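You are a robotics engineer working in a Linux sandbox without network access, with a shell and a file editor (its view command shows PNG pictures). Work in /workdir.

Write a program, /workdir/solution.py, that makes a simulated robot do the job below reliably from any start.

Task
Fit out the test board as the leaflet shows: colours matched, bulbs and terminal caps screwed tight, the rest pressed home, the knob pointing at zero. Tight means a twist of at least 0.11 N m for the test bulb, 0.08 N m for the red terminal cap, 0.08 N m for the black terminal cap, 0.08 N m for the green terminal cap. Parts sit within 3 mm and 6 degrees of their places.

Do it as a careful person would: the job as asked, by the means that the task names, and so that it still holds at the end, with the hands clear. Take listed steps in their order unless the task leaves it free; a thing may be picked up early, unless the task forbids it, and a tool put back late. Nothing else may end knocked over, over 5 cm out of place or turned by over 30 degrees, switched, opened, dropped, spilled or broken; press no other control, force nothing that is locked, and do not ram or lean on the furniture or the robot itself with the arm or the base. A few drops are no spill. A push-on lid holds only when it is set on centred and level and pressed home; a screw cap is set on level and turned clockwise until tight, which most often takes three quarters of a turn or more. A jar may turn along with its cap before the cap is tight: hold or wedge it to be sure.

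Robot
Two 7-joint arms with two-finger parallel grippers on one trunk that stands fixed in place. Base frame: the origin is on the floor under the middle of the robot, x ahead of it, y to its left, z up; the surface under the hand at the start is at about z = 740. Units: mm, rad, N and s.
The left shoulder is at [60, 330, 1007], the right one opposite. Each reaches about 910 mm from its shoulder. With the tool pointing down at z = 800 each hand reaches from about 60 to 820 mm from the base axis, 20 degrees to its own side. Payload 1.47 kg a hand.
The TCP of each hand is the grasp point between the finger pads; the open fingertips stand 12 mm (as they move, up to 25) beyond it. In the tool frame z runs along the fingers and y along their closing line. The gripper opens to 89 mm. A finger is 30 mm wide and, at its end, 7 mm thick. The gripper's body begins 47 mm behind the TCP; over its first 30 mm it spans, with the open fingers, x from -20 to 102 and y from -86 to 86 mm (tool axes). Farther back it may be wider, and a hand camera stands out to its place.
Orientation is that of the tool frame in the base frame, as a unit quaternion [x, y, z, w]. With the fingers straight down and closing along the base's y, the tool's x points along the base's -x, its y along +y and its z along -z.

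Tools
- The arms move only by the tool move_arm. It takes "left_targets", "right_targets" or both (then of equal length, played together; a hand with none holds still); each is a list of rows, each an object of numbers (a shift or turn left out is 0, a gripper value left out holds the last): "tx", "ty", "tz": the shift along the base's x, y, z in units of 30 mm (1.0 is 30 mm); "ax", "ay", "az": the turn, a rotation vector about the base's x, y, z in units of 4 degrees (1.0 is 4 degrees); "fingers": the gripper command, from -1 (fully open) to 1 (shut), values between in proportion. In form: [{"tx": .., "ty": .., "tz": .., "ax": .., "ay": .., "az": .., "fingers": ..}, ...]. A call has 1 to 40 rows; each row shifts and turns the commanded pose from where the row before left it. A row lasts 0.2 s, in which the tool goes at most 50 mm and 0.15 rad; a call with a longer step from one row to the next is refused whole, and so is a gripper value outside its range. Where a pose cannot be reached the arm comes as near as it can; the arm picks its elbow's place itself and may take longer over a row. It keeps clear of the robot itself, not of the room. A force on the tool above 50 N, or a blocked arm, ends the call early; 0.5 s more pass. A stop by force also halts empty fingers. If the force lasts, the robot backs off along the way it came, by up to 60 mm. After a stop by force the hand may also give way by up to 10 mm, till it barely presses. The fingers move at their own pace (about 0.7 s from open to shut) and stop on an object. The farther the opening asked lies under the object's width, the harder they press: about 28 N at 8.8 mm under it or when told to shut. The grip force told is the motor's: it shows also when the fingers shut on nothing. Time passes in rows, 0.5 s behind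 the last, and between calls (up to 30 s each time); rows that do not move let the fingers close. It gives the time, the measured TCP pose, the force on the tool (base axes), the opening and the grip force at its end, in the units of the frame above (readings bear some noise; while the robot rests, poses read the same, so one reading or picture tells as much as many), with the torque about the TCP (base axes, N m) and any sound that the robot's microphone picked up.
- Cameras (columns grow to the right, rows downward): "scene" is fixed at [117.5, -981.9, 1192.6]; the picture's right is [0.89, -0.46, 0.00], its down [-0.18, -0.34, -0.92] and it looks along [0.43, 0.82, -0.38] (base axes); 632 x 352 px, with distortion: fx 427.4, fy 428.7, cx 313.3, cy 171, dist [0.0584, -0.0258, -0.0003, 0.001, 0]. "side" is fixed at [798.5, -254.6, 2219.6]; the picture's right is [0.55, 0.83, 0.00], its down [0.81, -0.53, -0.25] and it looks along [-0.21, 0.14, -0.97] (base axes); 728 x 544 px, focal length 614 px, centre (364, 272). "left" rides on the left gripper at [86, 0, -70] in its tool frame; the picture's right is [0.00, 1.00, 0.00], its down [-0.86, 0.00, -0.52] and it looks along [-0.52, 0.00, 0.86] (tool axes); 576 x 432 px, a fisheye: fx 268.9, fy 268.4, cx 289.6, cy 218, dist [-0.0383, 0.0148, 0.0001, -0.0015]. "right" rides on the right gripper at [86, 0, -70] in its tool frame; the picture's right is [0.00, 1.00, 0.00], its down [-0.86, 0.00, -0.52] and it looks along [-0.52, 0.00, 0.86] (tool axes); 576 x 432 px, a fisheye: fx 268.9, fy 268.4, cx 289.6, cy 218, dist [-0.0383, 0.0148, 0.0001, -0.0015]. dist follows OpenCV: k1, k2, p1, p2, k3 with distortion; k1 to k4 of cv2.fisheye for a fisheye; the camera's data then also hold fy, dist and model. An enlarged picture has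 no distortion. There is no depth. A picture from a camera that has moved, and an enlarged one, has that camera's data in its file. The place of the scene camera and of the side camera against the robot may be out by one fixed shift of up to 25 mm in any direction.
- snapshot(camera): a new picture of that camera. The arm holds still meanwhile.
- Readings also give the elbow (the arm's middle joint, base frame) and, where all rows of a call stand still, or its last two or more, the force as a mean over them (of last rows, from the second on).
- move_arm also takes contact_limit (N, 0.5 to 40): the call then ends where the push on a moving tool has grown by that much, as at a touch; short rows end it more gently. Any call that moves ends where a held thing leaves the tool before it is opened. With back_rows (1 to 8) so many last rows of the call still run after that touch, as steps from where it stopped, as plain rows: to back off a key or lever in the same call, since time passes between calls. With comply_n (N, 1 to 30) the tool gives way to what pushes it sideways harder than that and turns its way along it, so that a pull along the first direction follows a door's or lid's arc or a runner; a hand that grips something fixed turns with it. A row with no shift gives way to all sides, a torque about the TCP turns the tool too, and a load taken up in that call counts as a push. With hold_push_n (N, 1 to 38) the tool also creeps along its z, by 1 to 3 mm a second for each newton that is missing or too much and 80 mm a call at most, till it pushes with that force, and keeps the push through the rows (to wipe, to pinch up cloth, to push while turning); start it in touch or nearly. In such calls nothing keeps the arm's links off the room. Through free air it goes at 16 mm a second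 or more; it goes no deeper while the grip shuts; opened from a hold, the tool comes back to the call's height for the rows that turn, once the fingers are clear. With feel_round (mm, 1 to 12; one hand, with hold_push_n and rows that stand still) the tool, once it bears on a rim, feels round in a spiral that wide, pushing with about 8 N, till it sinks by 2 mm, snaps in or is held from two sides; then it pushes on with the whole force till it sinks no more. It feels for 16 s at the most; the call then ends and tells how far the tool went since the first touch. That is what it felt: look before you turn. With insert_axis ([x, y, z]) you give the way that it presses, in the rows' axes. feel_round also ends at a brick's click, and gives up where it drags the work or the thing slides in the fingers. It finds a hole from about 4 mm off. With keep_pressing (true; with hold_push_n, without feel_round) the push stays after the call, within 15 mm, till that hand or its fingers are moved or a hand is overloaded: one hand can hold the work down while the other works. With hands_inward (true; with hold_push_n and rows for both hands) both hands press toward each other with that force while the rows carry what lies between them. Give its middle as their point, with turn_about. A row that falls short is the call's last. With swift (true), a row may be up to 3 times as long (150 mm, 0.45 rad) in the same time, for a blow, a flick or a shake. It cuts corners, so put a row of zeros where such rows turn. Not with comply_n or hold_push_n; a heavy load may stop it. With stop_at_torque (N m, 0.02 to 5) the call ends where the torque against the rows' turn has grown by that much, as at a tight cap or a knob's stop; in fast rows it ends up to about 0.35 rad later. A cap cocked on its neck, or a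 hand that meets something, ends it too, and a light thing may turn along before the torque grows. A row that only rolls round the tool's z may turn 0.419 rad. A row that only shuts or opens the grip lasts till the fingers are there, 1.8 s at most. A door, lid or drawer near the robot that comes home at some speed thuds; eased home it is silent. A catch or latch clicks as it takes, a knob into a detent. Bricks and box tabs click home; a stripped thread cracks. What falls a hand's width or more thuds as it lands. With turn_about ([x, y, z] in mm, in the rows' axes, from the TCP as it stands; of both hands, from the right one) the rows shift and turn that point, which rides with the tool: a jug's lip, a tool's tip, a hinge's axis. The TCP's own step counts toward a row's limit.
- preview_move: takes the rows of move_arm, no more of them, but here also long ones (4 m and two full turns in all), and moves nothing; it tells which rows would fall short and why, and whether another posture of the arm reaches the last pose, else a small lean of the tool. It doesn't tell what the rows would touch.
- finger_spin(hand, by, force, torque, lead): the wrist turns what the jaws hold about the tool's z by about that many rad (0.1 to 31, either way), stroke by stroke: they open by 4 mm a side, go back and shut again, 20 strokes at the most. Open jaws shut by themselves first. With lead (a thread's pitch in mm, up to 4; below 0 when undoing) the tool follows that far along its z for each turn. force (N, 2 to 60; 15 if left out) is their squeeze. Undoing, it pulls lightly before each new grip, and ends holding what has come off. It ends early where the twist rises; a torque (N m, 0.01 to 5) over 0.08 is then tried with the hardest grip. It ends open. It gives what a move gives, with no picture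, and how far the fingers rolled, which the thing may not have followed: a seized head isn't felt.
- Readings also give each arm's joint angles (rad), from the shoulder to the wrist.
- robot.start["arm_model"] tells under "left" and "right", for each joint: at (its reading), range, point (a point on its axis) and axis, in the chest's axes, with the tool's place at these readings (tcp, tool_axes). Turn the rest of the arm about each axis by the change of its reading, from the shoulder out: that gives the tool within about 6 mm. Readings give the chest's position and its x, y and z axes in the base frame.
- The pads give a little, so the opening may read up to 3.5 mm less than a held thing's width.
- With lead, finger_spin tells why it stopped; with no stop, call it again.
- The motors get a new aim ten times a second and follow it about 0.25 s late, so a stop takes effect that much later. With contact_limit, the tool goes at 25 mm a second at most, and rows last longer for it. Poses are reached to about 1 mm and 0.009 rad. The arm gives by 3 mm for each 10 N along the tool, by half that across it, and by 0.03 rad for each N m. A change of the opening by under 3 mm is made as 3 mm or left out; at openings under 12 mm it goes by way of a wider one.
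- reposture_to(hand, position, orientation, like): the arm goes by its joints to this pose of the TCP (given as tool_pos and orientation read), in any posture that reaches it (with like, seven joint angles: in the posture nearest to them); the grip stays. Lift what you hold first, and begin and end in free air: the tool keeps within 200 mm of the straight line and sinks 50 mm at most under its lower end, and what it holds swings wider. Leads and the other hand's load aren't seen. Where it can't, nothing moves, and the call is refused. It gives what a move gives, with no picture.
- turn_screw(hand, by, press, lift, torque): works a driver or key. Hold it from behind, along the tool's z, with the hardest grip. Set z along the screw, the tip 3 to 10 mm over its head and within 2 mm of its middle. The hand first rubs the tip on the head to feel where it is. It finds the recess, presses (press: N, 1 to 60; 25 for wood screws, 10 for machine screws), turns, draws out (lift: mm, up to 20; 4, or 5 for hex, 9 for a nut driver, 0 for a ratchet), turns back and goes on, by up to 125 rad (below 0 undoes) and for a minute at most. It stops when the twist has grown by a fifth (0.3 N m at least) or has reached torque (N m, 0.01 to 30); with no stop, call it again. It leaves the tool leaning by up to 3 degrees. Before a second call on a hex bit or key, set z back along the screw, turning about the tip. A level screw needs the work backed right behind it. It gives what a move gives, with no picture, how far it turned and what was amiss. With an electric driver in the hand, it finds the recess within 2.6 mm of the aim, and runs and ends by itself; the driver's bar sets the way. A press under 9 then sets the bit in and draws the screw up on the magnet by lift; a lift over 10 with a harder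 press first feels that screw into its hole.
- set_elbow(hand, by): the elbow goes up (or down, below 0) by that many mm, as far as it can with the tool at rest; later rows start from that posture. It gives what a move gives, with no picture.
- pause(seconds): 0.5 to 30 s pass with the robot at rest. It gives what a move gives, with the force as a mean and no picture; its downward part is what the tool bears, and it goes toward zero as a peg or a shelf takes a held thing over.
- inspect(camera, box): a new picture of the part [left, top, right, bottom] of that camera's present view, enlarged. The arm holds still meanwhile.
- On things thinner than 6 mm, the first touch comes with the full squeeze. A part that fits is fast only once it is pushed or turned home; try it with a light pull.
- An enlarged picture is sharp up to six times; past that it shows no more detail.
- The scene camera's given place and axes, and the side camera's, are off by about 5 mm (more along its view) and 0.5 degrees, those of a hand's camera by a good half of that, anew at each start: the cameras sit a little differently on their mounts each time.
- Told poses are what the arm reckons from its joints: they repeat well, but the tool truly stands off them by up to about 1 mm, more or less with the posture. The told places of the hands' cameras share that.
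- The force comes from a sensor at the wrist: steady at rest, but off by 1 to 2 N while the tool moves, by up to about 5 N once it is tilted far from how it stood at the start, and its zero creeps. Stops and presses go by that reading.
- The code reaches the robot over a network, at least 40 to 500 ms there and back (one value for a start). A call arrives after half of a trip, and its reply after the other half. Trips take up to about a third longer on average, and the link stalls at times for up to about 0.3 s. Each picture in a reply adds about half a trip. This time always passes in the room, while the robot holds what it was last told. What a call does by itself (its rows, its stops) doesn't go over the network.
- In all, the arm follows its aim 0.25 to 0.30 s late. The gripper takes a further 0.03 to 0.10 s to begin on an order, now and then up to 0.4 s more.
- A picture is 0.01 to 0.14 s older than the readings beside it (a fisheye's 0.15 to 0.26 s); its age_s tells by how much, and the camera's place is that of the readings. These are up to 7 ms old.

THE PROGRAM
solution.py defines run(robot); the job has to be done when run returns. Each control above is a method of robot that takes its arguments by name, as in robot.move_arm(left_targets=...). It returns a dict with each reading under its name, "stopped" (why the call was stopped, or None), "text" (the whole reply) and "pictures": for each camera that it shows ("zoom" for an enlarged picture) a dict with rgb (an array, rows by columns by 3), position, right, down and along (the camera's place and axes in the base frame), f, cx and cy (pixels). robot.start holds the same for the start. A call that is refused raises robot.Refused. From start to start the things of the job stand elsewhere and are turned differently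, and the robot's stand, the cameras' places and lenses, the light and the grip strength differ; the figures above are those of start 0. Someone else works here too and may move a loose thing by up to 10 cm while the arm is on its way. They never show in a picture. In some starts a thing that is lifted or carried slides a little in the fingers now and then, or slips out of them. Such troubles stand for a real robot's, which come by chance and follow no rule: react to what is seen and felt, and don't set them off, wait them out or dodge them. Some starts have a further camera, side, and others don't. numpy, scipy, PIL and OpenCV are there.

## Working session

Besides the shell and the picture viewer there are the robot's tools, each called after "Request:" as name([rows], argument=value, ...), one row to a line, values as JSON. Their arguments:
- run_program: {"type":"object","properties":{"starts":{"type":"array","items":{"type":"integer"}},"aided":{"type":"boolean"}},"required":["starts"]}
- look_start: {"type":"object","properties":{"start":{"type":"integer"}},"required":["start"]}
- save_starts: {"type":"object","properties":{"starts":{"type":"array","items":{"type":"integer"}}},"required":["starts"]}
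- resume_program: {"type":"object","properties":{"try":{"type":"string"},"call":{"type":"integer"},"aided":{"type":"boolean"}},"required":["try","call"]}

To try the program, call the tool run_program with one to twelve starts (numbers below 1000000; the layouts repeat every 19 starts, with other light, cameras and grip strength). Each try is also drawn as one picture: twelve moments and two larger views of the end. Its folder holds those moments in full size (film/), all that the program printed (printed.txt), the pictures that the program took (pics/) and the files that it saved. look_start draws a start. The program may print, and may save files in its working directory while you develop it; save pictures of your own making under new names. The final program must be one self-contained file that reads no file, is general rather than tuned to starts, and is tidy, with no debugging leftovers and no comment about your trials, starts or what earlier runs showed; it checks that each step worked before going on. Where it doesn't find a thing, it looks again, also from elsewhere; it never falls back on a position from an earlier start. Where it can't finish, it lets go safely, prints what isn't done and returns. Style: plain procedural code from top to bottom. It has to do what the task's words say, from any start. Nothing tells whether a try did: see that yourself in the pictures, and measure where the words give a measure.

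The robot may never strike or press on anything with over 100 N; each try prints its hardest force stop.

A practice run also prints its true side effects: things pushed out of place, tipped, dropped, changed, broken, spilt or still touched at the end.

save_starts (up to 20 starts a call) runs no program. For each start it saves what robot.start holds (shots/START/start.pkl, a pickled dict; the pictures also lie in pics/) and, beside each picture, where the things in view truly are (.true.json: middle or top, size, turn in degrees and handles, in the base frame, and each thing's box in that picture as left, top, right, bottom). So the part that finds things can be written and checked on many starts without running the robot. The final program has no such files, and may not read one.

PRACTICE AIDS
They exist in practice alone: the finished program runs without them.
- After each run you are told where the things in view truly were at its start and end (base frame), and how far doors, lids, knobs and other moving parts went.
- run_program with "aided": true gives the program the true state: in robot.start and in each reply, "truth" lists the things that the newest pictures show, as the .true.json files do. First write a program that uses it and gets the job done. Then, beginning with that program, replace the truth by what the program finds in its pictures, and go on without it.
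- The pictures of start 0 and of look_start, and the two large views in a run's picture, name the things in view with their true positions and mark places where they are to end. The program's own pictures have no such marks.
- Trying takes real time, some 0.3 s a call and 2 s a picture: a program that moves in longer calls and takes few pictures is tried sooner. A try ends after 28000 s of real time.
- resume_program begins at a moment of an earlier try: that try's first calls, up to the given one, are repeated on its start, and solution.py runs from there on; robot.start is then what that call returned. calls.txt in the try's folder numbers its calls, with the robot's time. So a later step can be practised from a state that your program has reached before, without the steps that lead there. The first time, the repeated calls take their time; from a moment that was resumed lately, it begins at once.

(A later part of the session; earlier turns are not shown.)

```bash
cd /workdir && cat dev/src/a_base.py dev/src/b_shapes.py dev/src/c_motion.py
```

```text
"""Fits out the test board: fuses, bulbs, capacitors, links, knob, lenses, terminal caps.

The hand cameras survey the table and are trued up on the holes of the board. A part that stands
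upright is taken from above. A part that lies is picked up by one hand and passed to the other,
which takes it along its axis. What is out of reach for that is first laid down somewhere better.
Lengths are in mm, poses are 4 x 4 matrices in the base frame.
"""
import re
from functools import lru_cache
from itertools import islice, product
from types import SimpleNamespace

import cv2
import numpy as np
from scipy.optimize import least_squares
from scipy.spatial import ConvexHull
from scipy.spatial.distance import cdist
from scipy.spatial.transform import Rotation

HANDS = ("left", "right")
OTHER = {"left": "right", "right": "left"}
SIDE = {"left": 1, "right": -1}
X, Y, Z = np.eye(3)
OPEN = 89.0

world = SimpleNamespace()  # the robot, its last readings and all that is known of the table


class Setback(Exception):
    """A step did not work out; its part has to be looked for and tried again."""


# ---------------------------------------------------------------- poses

def unit(v):
    v = np.asarray(v, float)
    return v / np.maximum(np.linalg.norm(v, axis=-1, keepdims=True), 1e-9)


def heading(degrees):
    return np.array([np.cos(np.radians(degrees)), np.sin(np.radians(degrees)), 0.0])


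def pose(rotation=np.eye(3), position=(0, 0, 0)):
    result = np.eye(4)
    result[:3, :3], result[:3, 3] = rotation, position
    return result


def shift(vector):
    return pose(position=vector)


def turn(axis, degrees):
    return pose(Rotation.from_rotvec(np.radians(degrees) * np.asarray(axis, float)).as_matrix())


def frame(x, z, position=(0, 0, 0)):
    """The pose with this z axis whose x axis is nearest to the given one."""
    z = unit(z)
    y = unit(np.cross(z, x))
    return pose(np.column_stack([np.cross(y, z), y, z]), position)


def inverse(a):
    return pose(a[:3, :3].T, -a[:3, :3].T @ a[:3, 3])


def apply(a, points):
    return np.asarray(points, float) @ a[:3, :3].T + a[:3, 3]


def twist(a, b):
    """The rotation vector that turns pose a into pose b."""
    return Rotation.from_matrix(b[:3, :3] @ a[:3, :3].T).as_rotvec()


def apart(a, b):
    """Distance in mm and angle in degrees between two poses."""
    return np.linalg.norm(a[:3, 3] - b[:3, 3]), np.degrees(np.linalg.norm(twist(a, b)))


def close(a, b, distance, degrees):
    return bool(np.less(apart(a, b), (distance, degrees)).all())


# ---------------------------------------------------------------- the arms

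SHOULDER = {"left": np.array([60.0, 330, 1007]), "right": np.array([60.0, -330, 1007])}
UPPER_ARM = np.array([52.5, 0, 293])
FOREARM = np.array([-77.5, 0, 342.5])
WRIST = np.array([-76.0, 0, 247])
JOINT_RANGE = np.array([[-2.95, 2.95], [-1.92, 1.95], [-2.95, 2.95], [0.2, 2.9],
                        [-2.95, 2.95], [-1.55, 3.0], [-2.95, 2.95]])
FLANGE_TO_TOOL = np.diag([-1.0, -1, 1])


def rotations(axis, angles):
    angles = np.asarray(angles, float)
    result = np.zeros(angles.shape + (3, 3))
    i, j = (axis + 1) % 3, (axis + 2) % 3
    result[..., axis, axis] = 1
    result[..., i, i] = result[..., j, j] = np.cos(angles)
    result[..., j, i], result[..., i, j] = np.sin(angles), -np.sin(angles)
    return result


def elbow_and_wrist(hand, q):
    sign = -SIDE[hand]
    upper = rotations(2, sign * q[..., 0]) @ rotations(1, q[..., 1]) @ rotations(2, sign * q[..., 2])
    elbow = SHOULDER[hand] + upper @ UPPER_ARM
    return elbow, elbow + upper @ rotations(1, q[..., 3]) @ FOREARM


def tool_at(hand, q):
    links = [rotations(1, angle) if k % 2 else rotations(2, -SIDE[hand] * angle) for k, angle in enumerate(q)]
    link6 = np.linalg.multi_dot(links[:6])
    return pose(link6 @ links[6] @ FLANGE_TO_TOOL, elbow_and_wrist(hand, q)[1] + link6 @ WRIST)


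def wrap(angle):
    return (angle + np.pi) % (2 * np.pi) - np.pi


def postures(hand, goal):
    """All joint angles that reach a tool pose, sampled along the last joint."""
    sign = -SIDE[hand]
    q7 = np.arange(-2.8, 2.8, 0.025)
    link6 = goal[:3, :3] @ FLANGE_TO_TOOL @ rotations(2, -sign * q7)
    reach = goal[:3, 3] - link6 @ WRIST - SHOULDER[hand]
    upper, fore = np.linalg.norm(UPPER_ARM), np.linalg.norm(FOREARM)
    cosine = ((reach ** 2).sum(1) - upper ** 2 - fore ** 2) / (2 * upper * fore)
    q4 = np.arccos(np.clip(cosine, -1, 1)) + np.arctan2(*UPPER_ARM[::2]) - np.arctan2(*FOREARM[::2])
    in4 = rotations(1, -q4) @ UPPER_ARM + FOREARM
    in6 = np.einsum("nji,nj->ni", link6, reach)
    sine = -in6[:, 1] / in4[:, 0]
    possible = (np.abs(cosine) < 0.98) & (np.abs(sine) < 1)
    q7, q4, in4, in6, sine, link6 = (a[possible] for a in (q7, q4, in4, in6, sine, link6))
    found = []
    for q5 in (np.arcsin(sine), wrap(np.pi - np.arcsin(sine))):
        q6 = wrap(np.arctan2(in4[:, 0] * np.cos(q5), in4[:, 2]) - np.arctan2(in6[:, 0], in6[:, 2]))
        link3 = link6 @ rotations(1, -q6) @ rotations(2, -q5) @ rotations(1, -q4)
        for way in (1, -1):
            q1 = np.arctan2(way * link3[:, 1, 2], way * link3[:, 0, 2])
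            q2 = way * np.arccos(np.clip(link3[:, 2, 2], -1, 1))
            q3 = np.arctan2(way * link3[:, 2, 1], -way * link3[:, 2, 0])
            found.append(np.column_stack([sign * q1, q2, sign * q3, q4, sign * q5, q6, q7]))
    q = np.vstack(found)
    return q[((q > JOINT_RANGE[:, 0]) & (q < JOINT_RANGE[:, 1])).all(1)]


def strain(q):
    """How awkward a posture is: twisted links, a wound-up or straight wrist, a stretched arm."""
    return (0.6 * q[..., 2] ** 2 + 0.3 * q[..., 4] ** 2 + 4 * np.maximum(np.abs(q[..., 6]) - 2.3, 0) ** 2
            + 3 * np.maximum(0.9 - q[..., 3], 0) ** 2)


def posture(hand, goal, near=None):
    """The easiest joint angles, with the elbow up, that reach a tool pose; None if there are none."""
    if np.linalg.norm(apply(goal, -WRIST[2] * Z) - SHOULDER[hand]) > 725:
        return None
    q = postures(hand, goal)
    if near is not None:
        q = q[np.abs(q[:, 6] - near[6]) < 1.5]
    if not len(q):
        return None
    cost = strain(q) - elbow_and_wrist(hand, q)[0][:, 2] / 150
    return q[cost.argmin()] if strain(q[cost.argmin()]) < 2.2 else None


# ---------------------------------------------------------------- shapes, made of convex solids

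def solid(points, colour=None):
    """The convex hull of the points, with its planes and its edges and the two faces at each."""
    points = np.asarray(points, float)
    hull = ConvexHull(points)
    ends, faces = [], []
    for face, (corners, neighbours) in enumerate(zip(hull.simplices, hull.neighbors)):
        for k, neighbour in enumerate(neighbours):
            normals = hull.equations[[face, neighbour], :3]
            if face < neighbour and normals[0] @ normals[1] < 0.9999:
                ends.append(points[np.delete(corners, k)])
                faces.append(normals)
    return SimpleNamespace(points=points[hull.vertices], planes=np.unique(hull.equations.round(4), axis=0),
                           triangles=points[hull.simplices], ends=np.array(ends), faces=np.array(faces),
                           colour=colour)


def box(x, y, z):
    return np.array(list(product(x, y, z)), float)


def lathe(profile, y=0.0, sides=24):
    """Points of a round body about an axis along z; the profile lists radius and height."""
    return np.array([r * heading(360 * k / sides) + [0, y, z] for r, z in profile for k in range(sides)])


def surface(solids, spacing):
    """Points all over the solids, about that far apart."""
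    points = []
    for a, b, c in np.vstack([s.triangles for s in solids]):
        count = int(max(np.linalg.norm(b - a), np.linalg.norm(c - a), np.linalg.norm(c - b)) / spacing) + 2
        i, j = np.triu_indices(count)
        points.append(a + np.outer(i, b - c) / (count - 1) + np.outer(j, c - a) / (count - 1))
    points = np.vstack(points)
    return points[np.unique((points / spacing).round(), axis=0, return_index=True)[1]]


def tip(width):
    """How far the fingertips stand beyond the TCP at this opening."""
    return np.sqrt(55 ** 2 - (width / 2 - 9) ** 2) - 29.9


@lru_cache(None)
def finger_solids(width):
    inner, end = width / 2, tip(width)
    knuckle, level = 50 + 0.41 * width, -32 - 0.41 * width
    link = [(inner + 2, end - 40), (inner + 18, end - 42), (knuckle, level), (knuckle, level - 18), (15, -70)]
    finger = [box((-15, 15), (inner, inner + 7.5), (end - 40, end)),
              box((-8, 8), (inner + 7, inner + 13), (end - 42, end - 10)),
              np.array([(x, y, z) for x in (-13, 13) for y, z in link])]
    return [solid(points * [1, side, 1]) for points in finger for side in (1, -1)]


PALM = [solid(np.vstack([box((-21, 30), (-53, 53), (-47, -75)), lathe([(42, -120), (42, -160)], sides=8)])),
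        solid(box((-57, -28), (-14, 14), (-78, -122))),
        solid(np.vstack([box((70, 112), (-17, 17), (-64, -100)), box((30, 40), (-17, 17), (-110, -150))]))]

PALM_POINTS = surface(PALM, 8.0)


@lru_cache(None)
def pad_points(width):
    return surface(finger_solids(width)[:4], 2.5)


@lru_cache(None)
def hand_points(width):
    """The hand's surface in the tool frame: dense at the fingers, sparser behind them."""
    return np.vstack([pad_points(width), surface(finger_solids(width)[4:], 6.0), PALM_POINTS])


def edge_samples(solids):
    """Points about a millimetre apart on all edges, with direction, the faces beside them and their solid."""
    rows = []
    for number, body in enumerate(solids):
        for (a, b), faces in zip(body.ends, body.faces):
            length = np.linalg.norm(b - a)
            count = max(round(length), 1)
            rows += [np.r_[a + (b - a) * (k + 0.5) / count, unit(b - a), faces.ravel(), length / count, number]
                     for k in range(count)]
    rows = np.array(rows)
    return SimpleNamespace(points=rows[:, :3], along=rows[:, 3:6], faces=rows[:, 6:12].reshape(-1, 2, 3),
                           length=rows[:, 12], solid=rows[:, 13].astype(int))


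# ---------------------------------------------------------------- the parts and the board
# A part's z runs up its axis from the face that meets its seat; its pins lie along its y.

def make_kind(name, family, solids, shank, hold, entry, waists, lying=90):
    """Heights on the axis: a hand that passes the part on keeps under shank, one that sets it in comes down to
    hold, one that only moves it takes a waist. Entry is how far above its seat it first meets it."""
    corners = np.vstack([s.points for s in solids])
    low, high = corners.min(0), corners.max(0)
    return SimpleNamespace(name=name, family=family, solids=solids, colour=solids[0].colour, corners=corners,
                           points=surface(solids, 1.8), edges=edge_samples(solids), lying=lying,
                           shank=shank, hold=hold, entry=entry, waists=waists, round=family not in ("fuse", "link"),
                           small=high[2] < 20, bottom=low[2], top=high[2], middle=(low + high) / 2,
                           radius=np.linalg.norm(corners - (low + high) / 2, axis=1).max())


def pins(radius, length, spacing, colour):
    profile = [(0.45 * radius, -length), (radius, radius - length), (radius, 1)]
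    return [solid(lathe(profile, y, 10), colour) for y in (-spacing, spacing)]


def arc(centre, radius, height, first=0, step=14):
    """The profile of a dome about a point on the axis, from that many degrees above its widest part."""
    return [(radius * np.cos(a), centre + height * np.sin(a)) for a in np.radians(np.arange(first, 90.1, step))]


def slab(x, y, z, rounding):
    """A box about the z axis with rounded edges."""
    core = box((rounding - x, x - rounding), (rounding - y, y - rounding), (z[0] + rounding, z[1] - rounding))
    ball = lathe(arc(0, rounding, rounding, -90, 30), sides=12)
    return np.unique((core[:, None] + ball).reshape(-1, 3).round(6), axis=0)


FUSE = make_kind("fuse", "fuse",
                 [solid(slab(12, 27, (0, 9), 1.8), "white"), solid(slab(7, 21, (6, 24), 3), "white")]
                 + [solid(box((-0.75, 0.75), (y - 4, y + 4), (-12, 1)), "brass") for y in (-15, 15)],
                 shank=9, hold=11, entry=12, waists=[4.5], lying=108)
BULB = make_kind("bulb", "bulb",
                 [solid(lathe(arc(51.8, 22.7, 22.9, -42) + [(12.5, 28)]), "white"),
                  solid(lathe([(13, 23), (14, 31)]), "white"), solid(lathe([(4, 0), (13, 4.5), (13, 24)]), "metal")],
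                 shank=22, hold=44, entry=12, waists=[52, 10], lying=79)
LINK = make_kind("link", "link", [solid(slab(6, 14.5, (0, 22), 3), "black")] + pins(2, 12, 9.5, "metal"),
                 shank=9, hold=4, entry=12, waists=[11, 6, 16])
CAPACITORS = [make_kind(colour + " capacitor", "capacitor",
                        [solid(lathe([(r - 0.5, 0), (r, 0.8), (r, top - 1.2), (r - 1.2, top)]), colour)]
                        + pins(1.5, 9, 6, "brass"), shank=top - 26, hold=top - 24, entry=9, waists=[top / 2, 9, top - 9])
              for colour, r, top in (("black", 12.5, 46), ("yellow", 13.5, 50), ("blue", 15, 52), ("red", 16, 56))]
KNOB = make_kind("knob", "knob", [solid(lathe([(16, 0), (16, 17.2), (13.8, 18.8)]), "black")],
                 shank=7, hold=4, entry=10.5, waists=[9])
LENSES = [make_kind(colour + " lens", "lens", [solid(lathe([(8.5, 0)] + arc(11.2, 8.5, 5)), colour)],
                    shank=3, hold=2.5, entry=8.3, waists=[5]) for colour in ("orange", "green")]
CAPS = [make_kind(colour + " terminal cap", "cap", [solid(lathe([(9.4, 0), (9.4, 17), (8.6, 18)]), colour)],
                  shank=7, hold=5, entry=3.6, waists=[9]) for colour in ("red", "black", "green")]
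KINDS = [FUSE, BULB, *CAPACITORS, LINK, KNOB, *LENSES, *CAPS]

# The board's frame lies in the middle of its face, x away from the robot.
BOARD_HEIGHT = 32.0
COLUMNS = (148, 92, 36, -20)
LINK_HOLES = {"OUT": -77.5, "IN": -58.5}

# The leaflet's steps in their order: the kind of part and its pose on the board.
STEPS = ([(FUSE, shift([72, y, 18]) @ turn(Z, 90)) for y in (-90, -145)]
         + [(BULB, shift([74, y, 6.5])) for y in (140, 60)]
         + [(kind, shift([6, y, 14.1])) for kind, y in zip(CAPACITORS, COLUMNS)]
         + [(LINK, shift([LINK_HOLES[way], y, 16.4]) @ turn(Z, 90)) for way, y in zip(("OUT", "IN", "IN", "OUT"), COLUMNS)]
         + [(KNOB, shift([-8, -94, 4.5]))]
         + [(kind, shift([x, -156, 3])) for kind, x in zip(LENSES, (12, -26))]
         + [(kind, shift([-74, y, 10])) for kind, y in zip(CAPS, (-72, -116, -160))])

HOLES = np.array([(x, y, 16.45) for x in (-49, -68, -87) for y in COLUMNS]
                 + [(6, y + side, 14.15) for side in (-6, 6) for y in COLUMNS])

BOARD_BODIES = ([box((-114, 114), (-184, 184), (-BOARD_HEIGHT, 0)), box((50, 98), (-44, 4), (0, 12))]
                + [box((-11, 11), (183 * side, 207 * side), (-BOARD_HEIGHT, -26)) for side in (-1, 1)]
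                + [box((-96, -40), (y - 9, y + 9), (0, 16)) for y in COLUMNS]
                + [box((42, 102), (y - 15, y + 15), (0, 18)) for y in (-90, -145)]
                + [lathe([(radius, 0), (radius, height)], y) + x * X for x, y, radius, height in
                   [(6, y, 17, 14) for y in COLUMNS] + [(74, y, 22, 27.5) for y in (140, 60)]
                   + [(-8, -94, 4, 15), (12, -156, 6, 11.5), (-26, -156, 6, 11.5)]
                   + [(-74, y, r, h) for y in (-72, -116, -160) for r, h in ((11, 10), (3, 21.5))]])


# ---------------------------------------------------------------- keeping clear of things

CELL = 2.0
MAP_CORNER = np.array([0.0, -900])
MAP_SHAPE = (620, 900)
ROOMY = 12  # clearance for travelling
ARM_RADIUS = 70


def cells(points):
    index = ((np.asarray(points)[..., :2] - MAP_CORNER) / CELL).round().astype(int)
    return np.clip(index[..., 0], 0, MAP_SHAPE[0] - 1), np.clip(index[..., 1], 0, MAP_SHAPE[1] - 1)


def redraw(without=()):
    """Renews the map of heights from the fixtures and from the parts that are not in a hand."""
    heights = world.fixtures.copy()
    for part in world.parts:
        if part.pose is not None and not any(part is other for other in without):
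            points = apply(part.pose, part.kind.points)
            np.maximum.at(heights, cells(points), points[:, 2])
    world.heights = {0: heights}


def heights(margin):
    """The map of heights with every thing grown by a margin; fingers may graze the bare table."""
    if margin not in world.heights:
        size = 2 * int(margin / CELL) + 1
        kernel = cv2.getStructuringElement(cv2.MORPH_ELLIPSE if margin <= ROOMY else cv2.MORPH_RECT, (size, size))
        grown = cv2.dilate(world.heights[0], kernel)
        world.heights[margin] = grown + margin * ((grown > world.table + 0.5) | (margin >= ROOMY))
    return world.heights[margin]


def free(points, margin):
    return (points[:, 2] > heights(margin)[cells(points)]).all()


def outline(hand, width=None):
    """Points of a hand and of what it holds, in the tool frame."""
    points = hand_points(round(max(opening(hand), 0) if width is None else width))
    part = world.held[hand]
    return points if part is None else np.vstack([points, apply(part.grip[hand], part.kind.points[::4])])


def arm_points(hand, place, q):
    """Points along the middle of an arm, from its foot to its flange."""
    joints = [SHOULDER[hand] - 260 * Z, SHOULDER[hand], *elbow_and_wrist(hand, q), apply(place, -190 * Z)]
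    return np.vstack([np.linspace(a, b, 6) for a, b in zip(joints, joints[1:])])


def fits(hand, place, q, points, margin):
    """Whether hand and arm keep off the table's things and off the arm's own foot."""
    arm, hand_in_base = arm_points(hand, place, q), apply(place, points)
    return (free(hand_in_base, margin) and free(arm[12:], ARM_RADIUS)
            and cdist(hand_in_base[::12], arm[:12]).min() > ARM_RADIUS + 25)


def gap_between_arms(first, second):
    """Each of the two is given as the points of its hand and the points along its arm."""
    return min(cdist(first[0], second[0]).min(), cdist(first[0], second[1]).min() - ARM_RADIUS,
               cdist(first[1], second[0]).min() - ARM_RADIUS, cdist(first[1], second[1]).min() - 2 * ARM_RADIUS)


def limb(hand, place, q, points):
    return apply(place, points[::12]), arm_points(hand, place, q)


# ---------------------------------------------------------------- moving

def call(name, **arguments):
    reply = getattr(world.robot, name)(**arguments)
    if "left_tool_pos" in reply:
        world.readings = reply
    for line in re.findall(r"heard:(.*)", reply["text"]):
        world.sounds += re.findall(r"[a-z]+", line)
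    record(name, arguments, reply)  #DBG
    return reply


def tool(hand):
    return pose(Rotation.from_quat(world.readings[hand + "_orientation"]).as_matrix(),
                world.readings[hand + "_tool_pos"])


def joints(hand):
    return np.array(world.readings[hand + "_joint angles"])


def opening(hand):
    return world.readings[hand + "_width"]


def finger_command(width):
    return float(np.clip(1 - 2 * width / OPEN, -1, 1))


def set_fingers(hand, width):
    call("move_arm", **{hand + "_targets": [{"fingers": finger_command(width)}]})
    return opening(hand)


def between(start, goal, step):
    """Poses on the straight way to a goal, no more than a step or a row's turn apart."""
    distance, angle = apart(start, goal)
    swing = twist(start, goal)
    return [pose(Rotation.from_rotvec(t * swing).as_matrix() @ start[:3, :3], (1 - t) * start[:3, 3] + t * goal[:3, 3])
            for t in np.linspace(0, 1, int(max(distance / step, angle / 7)) + 2)[1:]]


def follow(hand, way, **options):
    """Moves through the poses and lets the arm settle. Returns why it was stopped, or None."""
    rows = [dict(zip(("tx", "ty", "tz", "ax", "ay", "az"),
                     np.r_[(b[:3, 3] - a[:3, 3]) / 30, np.degrees(twist(a, b)) / 4].tolist()))
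            for a, b in zip([tool(hand)] + way, way)] + [{}, {}]
    for first in range(0, len(rows), 40):
        stopped = call("move_arm", **{hand + "_targets": rows[first:first + 40]}, **options)["stopped"]
        if stopped:
            return stopped
    return None


def straight(hand, goal, step=30.0):
    return follow(hand, between(tool(hand), goal, step))


def approach(hand, goal, along, limit=5, slowly=5):
    """Goes to a pose along a direction, the last millimetres slowly, and stops at a touch.

    Returns how far short of the pose it is.
    """
    distance = (goal - tool(hand))[:3, 3] @ along
    lined_up, near = (shift(-back * along) @ goal for back in (max(distance - 15, slowly), slowly))
    way = between(tool(hand), lined_up, 5) + between(lined_up, near, 5) + between(near, goal, 1.3)
    follow(hand, way, contact_limit=limit)
    return (goal - tool(hand))[:3, 3] @ along


def swing(hand, goal, q):
    """Moves by the joints to a pose. Returns why it was stopped or refused, or None."""
    log("swing", hand, goal[:3, 3], "dq", q - joints(hand))  #DBG
    try:
        return call("reposture_to", hand=hand, position=goal[:3, 3].tolist(), like=q.tolist(),
                    orientation=Rotation.from_matrix(goal[:3, :3]).as_quat().tolist())["stopped"]
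    except world.robot.Refused as refusal:
        log("refused", refusal)  #DBG
        return str(refusal)


def passable(hand, way, margin):
    """Whether a hand can pass through these poses and postures while the other holds still.

    With no margin given, only the other arm is in question, as on the way straight up.
    """
    points, other = outline(hand), OTHER[hand]
    still = limb(other, tool(other), joints(other), outline(other))
    least_gap = min(35, gap_between_arms(limb(hand, tool(hand), joints(hand), points), still) - 3)
    return (all(margin is None or fits(hand, place, q, points, margin) for place, q in way)
            and all(gap_between_arms(limb(hand, place, q, points), still) > least_gap for place, q in way))


def can_slide(hand, start, goal, margin):
    """Whether the straight way is clear; start and goal are a pose and its posture each."""
    way = between(start[0], goal[0], 15)
    return passable(hand, list(zip(way, np.linspace(start[1], goal[1], len(way) + 1)[1:])), margin)


def can_swing(hand, start, goal):
    """Whether the even move of all joints is clear, and keeps so near the line that the arm will take it."""
    count = int((np.abs(goal[1] - start[1]) * [700, 700, 700, 600, 300, 300, 130]).max() / 20) + 3
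    way = [(tool_at(hand, q), q) for q in np.linspace(start[1], goal[1], count)]
    track = np.array([place[:3, 3] for place, _ in way])
    return (np.linalg.norm(track - np.linspace(track[0], track[-1], count), axis=1).max() < 160
            and track[:, 2].min() > track[[0, -1], 2].min() - 30 and passable(hand, way, ROOMY))


def raised(hand, stop, level):
    """A pose and its posture lifted to a level, and drawn toward the shoulder if the arm needs that."""
    place, q = stop
    inward = unit((SHOULDER[hand] - place[:3, 3]) * [1, 1, 0])
    for back in (0, 30, 70, 120) if level > place[2, 3] + 5 else ():
        lifted = shift((level - place[2, 3]) * Z + back * inward) @ place
        lifted_q = posture(hand, lifted, q)
        if lifted_q is not None:
            return lifted, lifted_q
    return stop


def halfway(hand, start, goal):
    """The pose and posture midway on the line between two others, or None."""
    q = (start[1] + goal[1]) / 2
    place = pose(tool_at(hand, q)[:3, :3], (start[0][:3, 3] + goal[0][:3, 3]) / 2)
    q = posture(hand, place, q)
    return None if q is None else (place, q)


def next_leg(hand, goal):
    """The first leg of a clear way to a goal: the pose, and the posture if it is to go by the joints.

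    Short ways go straight. Others go up, across by the joints, perhaps by way of a further stop, and down.
    """
    here, ideal = (tool(hand), joints(hand)), posture(hand, tool(hand), joints(hand))
    end = goal, posture(hand, goal, here[1])
    short = (end[1] is not None and apart(here[0], goal)[1] < 30 and np.linalg.norm((goal - here[0])[:2, 3]) < 260
             and can_slide(hand, here, end, ROOMY if np.linalg.norm((goal - here[0])[:2, 3]) > 40 else 2))
    if short and (ideal is None or np.abs(ideal - here[1]).max() < 0.7 or not free(apply(here[0], outline(hand)), 40)):
        return goal, None
    end = goal, posture(hand, goal)
    for detour, rise in product(range(4), (0, 150, 200, 250, 300)) if end[1] is not None else ():
        up, over = (raised(hand, stop, world.table + rise) for stop in (here, end))
        stops = [[], [halfway(hand, up, over)], [rest_stop(hand)], [rest_stop(hand, 0)]][detour] + [over]
        if (stops[0] is not None and all(can_swing(hand, a, b) for a, b in zip([up] + stops, stops))
                and can_slide(hand, over, end, 2) and can_slide(hand, here, up, None)):
            return stops[0] if up is here else (up[0], None)
    return (goal, None) if short else None


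def travel(hand, goal, width=None):
    """Takes a hand through free air to a goal, with the other hand out of the way if need be."""
    if width is not None and abs(opening(hand) - width) > 2:
        set_fingers(hand, width)
    misses = 0
    for _ in range(8):
        leg = next_leg(hand, goal)
        if leg is None and world.held[OTHER[hand]] is None and not resting(OTHER[hand]) and goal is not REST[hand]:
            rest(OTHER[hand])
            leg = next_leg(hand, goal)
        if leg is None:
            raise Setback("there is no clear way for the " + hand + " hand")
        if straight(hand, leg[0]) if leg[1] is None else swing(hand, *leg):
            raise Setback("the " + hand + " hand was stopped on its way")
        if close(tool(hand), goal, 3, 1.5):
            return
        misses += not close(tool(hand), leg[0], 3, 1.5)
        if misses > 1:
            break
    raise Setback("the " + hand + " hand did not get there")


def beside_shoulder(hand, bearing):
    outward = heading(SIDE[hand] * bearing)
    return frame(outward, -Z, SHOULDER[hand] + 370 * outward)


REST = {hand: beside_shoulder(hand, 35) for hand in HANDS}


def rest_stop(hand, bearing=35):
    return beside_shoulder(hand, bearing), posture(hand, beside_shoulder(hand, bearing))


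def resting(hand):
    return apart(tool(hand), REST[hand])[0] < 20


def rest(hand):
    if not resting(hand):
        travel(hand, REST[hand])
```

```bash
cd /workdir && cat dev/src/i_work.py
```

```text
# ---------------------------------------------------------------- keeping track of the parts

def missing_kinds():
    return [kind for kind in KINDS for _ in range(sum(k is kind for k, _ in world.steps) - len(loose_parts(kind)))]


def forget(part):
    world.parts = [other for other in world.parts if other is not part]
    world.held = {hand: None if held is part else held for hand, held in world.held.items()}
    redraw()


def lose(part, spot, why):
    """Gives up what is known of a part; the surroundings of the spot will be looked at next."""
    forget(part)
    world.to_look_at.append(np.r_[spot[:2], world.table])
    raise Setback("the " + part.kind.name + " " + why)


def take_stock(views):
    """Brings the list of loose parts up to date with new views."""
    views = [view for view in views if view is not None]
    for part in loose_parts():
        showing = views_of([view for view in views if shows(view, middle(part), part.kind.radius)], middle(part), 0)
        if len(showing) > 1:
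            place, fit = settle(part, showing)
            log("  stock", part.kind.name, middle(part), part.fit, fit, apart(place, part.pose))  #DBG
            if fit < 0.7 * min(part.fit, 1):
                forget(part)
    world.parts += detect(views, missing_kinds(), world.parts)
    redraw()


def look_round(spot):
    take_stock([look(spot, 190, 330, lean - Z) for lean in (0.25 * Y, -0.25 * Y, -0.25 * X)])


# ---------------------------------------------------------------- picking up and laying down

def withdraw(hand, vector):
    """Moves a hand straight out of a tight spot. After a push the arm may need to be told twice."""
    goal = shift(vector) @ tool(hand)
    if straight(hand, goal, 15) is None and not close(tool(hand), goal, 4, 5):
        straight(hand, goal, 15)


def shuts_on(hand, width):
    return -4.5 < set_fingers(hand, 0) - width < 2.5


def take(hand, part, own, grip_pose, use):
    """Notes that a hand, meant to be at grip_pose, has shut on a part whose pose was own; the pads centre it."""
    off = apply(inverse(tool(hand)), grip_pose[:3, 3]) * [1, 0, 1]
    part.grip[hand] = shift(off) @ inverse(grip_pose) @ own
    part.pose, part.use, part.width = None, use, opening(hand)
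    world.held[hand] = part
    redraw()


def check_held(hand):
    part = world.held[hand]
    if opening(hand) < min(part.width - 6, 5):
        lose(part, tool(hand)[:3, 3], "slipped out of the fingers")


def check_grip(hand, cameras):
    """Measures how a part sits in a hand, with the cameras of these hands."""
    part = world.held[hand]
    kind, grip, width = part.kind, part.grip[hand], round(part.width)
    views = [photo(camera, apply(tool(hand) @ grip, kind.middle), kind.radius + 12) for camera in cameras]
    check_held(hand)
    points = apply(grip, kind.points)
    pinched = points[(np.abs(points[:, 0]) < 15) & (points[:, 2] < tip(width))]
    axes = shift(pinched.mean(0) * [1, 0, 1] if len(pinched) else tip(width) * Z)
    sights = [(view, tool(hand)) for view in views]
    pins_show = kind.family == "capacitor" and (len(cameras) > 1 or abs(grip[2, 2]) < 0.7)
    fit_pose = best_roll if pins_show else refine
    measured, fit = fit_pose(kind, grip, sights, axes, (2, 0.5, 2, 0.7, 3, 0.7))
    if fit < 0.8:
        wider = fit_pose(kind, grip, sights, axes, (5, 0.5, 5, 1, 12, 1))
        measured, fit = wider if wider[1] > fit + 0.08 else (measured, fit)
    if kind is KNOB:
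        measured = inverse(tool(hand)) @ aim_pointer(tool(hand) @ measured, views[0])
    log("  grip", kind.name, hand, cameras, "fit", fit, "moved", apply(measured, kind.middle) - apply(grip, kind.middle), "turned", np.degrees(twist(grip, measured)))  #DBG
    event("grip", kind=kind.name, views=[v.number for v in views], before=tool(hand) @ grip, pose=tool(hand) @ measured, fit=fit)  #DBG
    if fit > 0.45:
        part.grip[hand] = measured


def recognise(part, view):
    """Checks in a close view that a part lies where it was, and corrects its pose."""
    place, fit = settle(part, [view])
    log("  hover", part.kind.name, "fit", part.fit, fit, "moved", apply(place, part.kind.middle) - middle(part), np.degrees(twist(part.pose, place)))  #DBG
    event("hover", kind=part.kind.name, views=[view.number], before=part.pose, pose=place, fit=fit)  #DBG
    if fit < 0.55:
        lose(part, middle(part), "is not where it was")
    part.pose = aim_pointer(place, view) if part.kind is KNOB else place


def pick_up(grasp):
    part, hand, planned = grasp.part, grasp.hand, squared(grasp.part)
    log("PICK", part.kind.name, hand, grasp.use, middle(part), "cost", float(grasp.cost), "z", (planned @ grasp.tool)[:3, 2], "w", float(grasp.width), float(grasp.gap))  #DBG
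    redraw()
    travel(hand, planned @ grasp.tool @ shift(-STANDOFF * Z), grasp.gap)
    recognise(part, photo(hand, middle(part), part.kind.radius + 20))
    place = part.pose @ facing(part.kind, part.pose, planned[:3, 0]) @ grasp.tool
    redraw([part])
    room = finger_room(place, grasp.width)
    if room is None:
        raise Setback("there is no room for the fingers beside the " + part.kind.name)
    if abs(room[1] - opening(hand)) > 2:
        set_fingers(hand, room[1])
    if approach(hand, place, place[:3, 2]) > 2.5 or not shuts_on(hand, grasp.width):
        world.failed_grasps.append(place)
        set_fingers(hand, room[1])
        withdraw(hand, -STANDOFF * place[:3, 2])
        lose(part, middle(part), "could not be gripped")
    take(hand, part, part.pose, place, grasp.use)
    withdraw(hand, 60 * Z)
    check_held(hand)


def let_go(hand, gap, own):
    """Opens a hand; its part then has the given pose."""
    world.held[hand].pose, world.held[hand] = own, None
    set_fingers(hand, gap)
    redraw()


def put_down(hand):
    """Lays a hand's part on the bare table, where it is easy to take again."""
    part = world.held[hand]
    check_grip(hand, [hand])
    own = better_place(part.kind, hand, part.grip[hand], part.width, tool(hand)[:3, 3])
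    if own is None:
        raise Setback("there is no place to lay the " + part.kind.name)
    log("PUT", part.kind.name, hand, own[:3, 3], "z", (own @ inverse(part.grip[hand]))[:3, 2])  #DBG
    travel(hand, shift(45 * Z) @ own @ inverse(part.grip[hand]))
    check_grip(hand, [hand])
    place = own @ inverse(part.grip[hand])
    short = approach(hand, shift(-2 * Z) @ place, -Z, limit=4, slowly=7)
    check_held(hand)
    if short > 10:
        withdraw(hand, 50 * Z)
        raise Setback("something is in the way of the " + part.kind.name)
    let_go(hand, part.width + 16, own)
    withdraw(hand, 25 * Z - 45 * place[:3, 2])


# ---------------------------------------------------------------- from hand to hand

MEETING = np.array([430.0, 0, 915])


def presented(giver):
    """A held part's pose in its hand, rolled so that its x points where the hand that holds it sideways is."""
    part = world.held[giver]
    return part.grip[giver] @ facing(part.kind, part.grip[giver], -Z if part.use == "side" else X)


def receiving(giver):
    """The tool pose and opening with which the other hand takes a part, clear of the giver's fingers."""
    part, own = world.held[giver], presented(giver)
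    pads = apply(inverse(own), pad_points(round(part.width)))
    taken = pads[np.abs(pads[:, 0]) < 18, 2]
    if part.use == "side":
        tips = shift(taken.max(initial=part.kind.hold - 2.5) * Z + 2.5 * Z) @ FROM_ABOVE
    else:
        tips = shift(taken.min(initial=part.kind.shank + 2.5) * Z - 17.5 * Z) @ SIDEWAYS @ shift(4.4 * Z)
    grip, width = gripped(part.kind, tips)
    return tool(giver) @ own @ inverse(grip), width


def present(giver):
    """Brings both hands together, at right angles, and measures the grip with both cameras."""
    side = SIDE[giver if world.held[giver].use == "side" else OTHER[giver]]
    travel(giver, frame([0, side, 1], [0, -side, 1], MEETING) @ inverse(presented(giver)))
    check_held(giver)
    place, width = receiving(giver)
    travel(OTHER[giver], place @ shift(-80 * Z), width + 18)
    check_grip(giver, [giver, OTHER[giver]])
    world.held[giver].shown = True


def hand_over(giver):
    """Passes a part from a hand that holds it sideways to one that takes it from the top, or back."""
    part, taker = world.held[giver], OTHER[giver]
    log("PASS", part.kind.name, giver, part.use)  #DBG
    present(giver)
    place, width = receiving(giver)
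    own, given_width = tool(giver) @ part.grip[giver], part.width
    if approach(taker, place, place[:3, 2]) > 2.5 or not shuts_on(taker, width):
        set_fingers(taker, width + 18)
        withdraw(taker, -80 * place[:3, 2])
        raise Setback("the " + part.kind.name + " could not be passed on")
    take(taker, part, own, place, "axial" if part.use == "side" else "side")
    let_go(giver, given_width + 20, None)
    withdraw(giver, -70 * tool(giver)[:3, 2])
    check_grip(taker, [taker, giver])


# ---------------------------------------------------------------- setting parts in

PITCH = {"bulb": 3.6, "cap": 1.0}
TWIST = {"bulb": 0.15, "cap": 0.12}


def height_over(hand, seat):
    return (tool(hand) @ world.held[hand].grip[hand] - seat)[2, 3]


def feel_in(hand, force):
    call("move_arm", **{hand + "_targets": [{}] * 3}, hold_push_n=force, feel_round=4, insert_axis=[0, 0, -1])


def give_up_seat(hand):
    part = world.held[hand]
    withdraw(hand, 45 * Z)
    part.shown = False
    raise Setback("the " + part.kind.name + " did not go in")


def press_home(hand, kind, seat):
    """Presses on a part's top with the shut fingertips. Gives how far it then stands above its place."""
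    on_top = frame(tool(hand)[:3, 0], -Z, seat[:3, 3] + (kind.top + tip(0)) * Z)
    straight(hand, shift((kind.entry + 8) * Z) @ on_top, 15)
    set_fingers(hand, 0)
    proud = approach(hand, shift(-3 * Z) @ on_top, -Z, limit=5, slowly=kind.entry + 5) - 3
    log("  touch at", float(proud), world.sounds)  #DBG
    for force in (20, 37):
        call("move_arm", **{hand + "_targets": [{}] * 3}, hold_push_n=force)
        proud = (tool(hand) - on_top)[2, 3]
        log("  pressed", force, float(proud), world.sounds)  #DBG
        if world.sounds[-1:] == ["snap"] and proud < 1.5:
            break
    withdraw(hand, 40 * Z)
    return proud


def push_in(hand, seat, gap):
    part = world.held[hand]
    approach(hand, shift((part.kind.entry + 2) * Z) @ seat @ inverse(part.grip[hand]), -Z)
    world.sounds = []
    feel_in(hand, 15)
    log("  felt", (tool(hand) @ part.grip[hand] - seat)[:3, 3], world.sounds)  #DBG
    if "snap" not in world.sounds:
        check_grip(hand, [hand])
        if height_over(hand, seat) > part.kind.entry - 2.5:
            give_up_seat(hand)
    let_go(hand, gap, seat)
    if abs(press_home(hand, part.kind, seat)) > 2.5:
        lose(part, seat[:3, 3], "is not home")


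def screw_in(hand, seat, gap):
    part = world.held[hand]
    kind = part.kind
    approach(hand, shift((kind.entry - 3) * Z) @ seat @ inverse(part.grip[hand]), -Z, slowly=15)
    log("  set on", (tool(hand) @ part.grip[hand] - seat)[:3, 3])  #DBG
    if height_over(hand, seat) > kind.entry + 3.5:
        feel_in(hand, 8)
        log("  felt", (tool(hand) @ part.grip[hand] - seat)[:3, 3])  #DBG
        if height_over(hand, seat) > kind.entry + 3.5:
            give_up_seat(hand)
    check_held(hand)
    on_axis = frame(tool(hand)[:3, 0], -Z, [*(tool(hand) @ part.grip[hand])[:2, 3], tool(hand)[2, 3]])
    if not close(tool(hand), on_axis, 1.2, 2):
        set_fingers(hand, gap)
        straight(hand, on_axis, 3)
    part.pose, world.held[hand], start = seat, None, tool(hand)[2, 3]
    for _ in range(3):
        reply = call("finger_spin", hand=hand, by=22, force=15, torque=TWIST[kind.family], lead=PITCH[kind.family])
        if "rose to the torque" in reply["text"]:
            break
    log("  screwed down", float(start - tool(hand)[2, 3]), reply["stopped"])  #DBG
    withdraw(hand, (kind.top - kind.hold + 25) * Z)
    if "rose to the torque" not in reply["text"]:
        lose(part, seat[:3, 3], "did not get tight")


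def set_in(hand):
    """Brings a part held from the top to its seat and makes it fast there."""
    part = world.held[hand]
    way = seating(part.kind, hand, part.grip[hand], part.width)
    if way is None:
        part.setbacks += 2
        raise Setback("the " + part.kind.name + " cannot be set in as it is held")
    seat = way[1]
    log("SET", part.kind.name, hand, seat[:3, 3], "cost", float(way[0]))  #DBG
    travel(hand, shift(45 * Z) @ seat @ inverse(part.grip[hand]))
    check_grip(hand, [hand])
    room = finger_room(seat @ inverse(part.grip[hand]), part.width)
    (screw_in if part.kind.family in PITCH else push_in)(hand, seat, part.width + 8 if room is None else room[1])
    part.done = True
    redraw()
    set_fingers(hand, 60)  #DBG
    view = photo(hand, middle(part), part.kind.radius + 15)  #DBG
    place, fit = refine(part.kind, seat, [(view, np.eye(4))], seat, (0.5, 0.5, 3, 1, 1, 2))  #DBG
    place = aim_pointer(place, view) if part.kind is KNOB else place  #DBG
    log("  seated", part.kind.name, fit, (place - seat)[:3, 3], np.degrees(twist(seat, place)))  #DBG
    event("seated", kind=part.kind.name, views=[view.number], before=seat, pose=place, fit=fit)  #DBG


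# ---------------------------------------------------------------- the job

def advance(kind):
    """Takes the next step toward having a part of this kind in its seat. Gives whether it is there."""
    hand = next((hand for hand in HANDS if world.held[hand] is not None), None)
    if hand is not None:
        part = world.held[hand]
        check_held(hand)
        unwanted = part.kind is not kind or part.use == "carry" or part.setbacks > 2
        if unwanted and (part.use != "axial" or part.kind.small):
            put_down(hand)
            part.setbacks = 0
        elif unwanted or part.use == "side":
            hand_over(hand)
        elif not part.shown and (part.kind.family == "capacitor" or part.setbacks > 1):
            present(hand)
        else:
            set_in(hand)
            return True
    elif world.to_look_at:
        look_round(world.to_look_at.pop())
    elif not loose_parts(kind):
        take_stock(survey())
        if not loose_parts(kind):
            raise Setback("no " + kind.name + " was found")
    else:
        grasp = choose_grasp(kind)
        if grasp is None:
            part = loose_parts(kind)[0]
            lose(part, middle(part), "cannot be reached")
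        grasp.part.shown = False
        pick_up(grasp)
    return False


def fit_part(kind):
    """Works at one step of the leaflet until it is done or has gone wrong too often."""
    setbacks = 0
    for _ in range(60):
        try:
            if advance(kind):
                return True
        except Setback as setback:
            print("Setback:", setback)
            log("SETBACK", setback)  #DBG
            setbacks += 1
            for part in world.held.values():
                if part is not None:
                    part.setbacks += 1
            if setbacks > 8:
                break
    return False


def run(robot):
    begin(robot)
    take_stock(get_bearings())
    not_done = []
    while world.steps:
        if not fit_part(world.steps[0][0]):
            not_done.append(world.steps[0][0].name)
        world.steps.pop(0)
    for hand in HANDS:
        rest(hand)
    print("Not done: " + ", ".join(not_done) if not_done else "The board is fitted out.")
```

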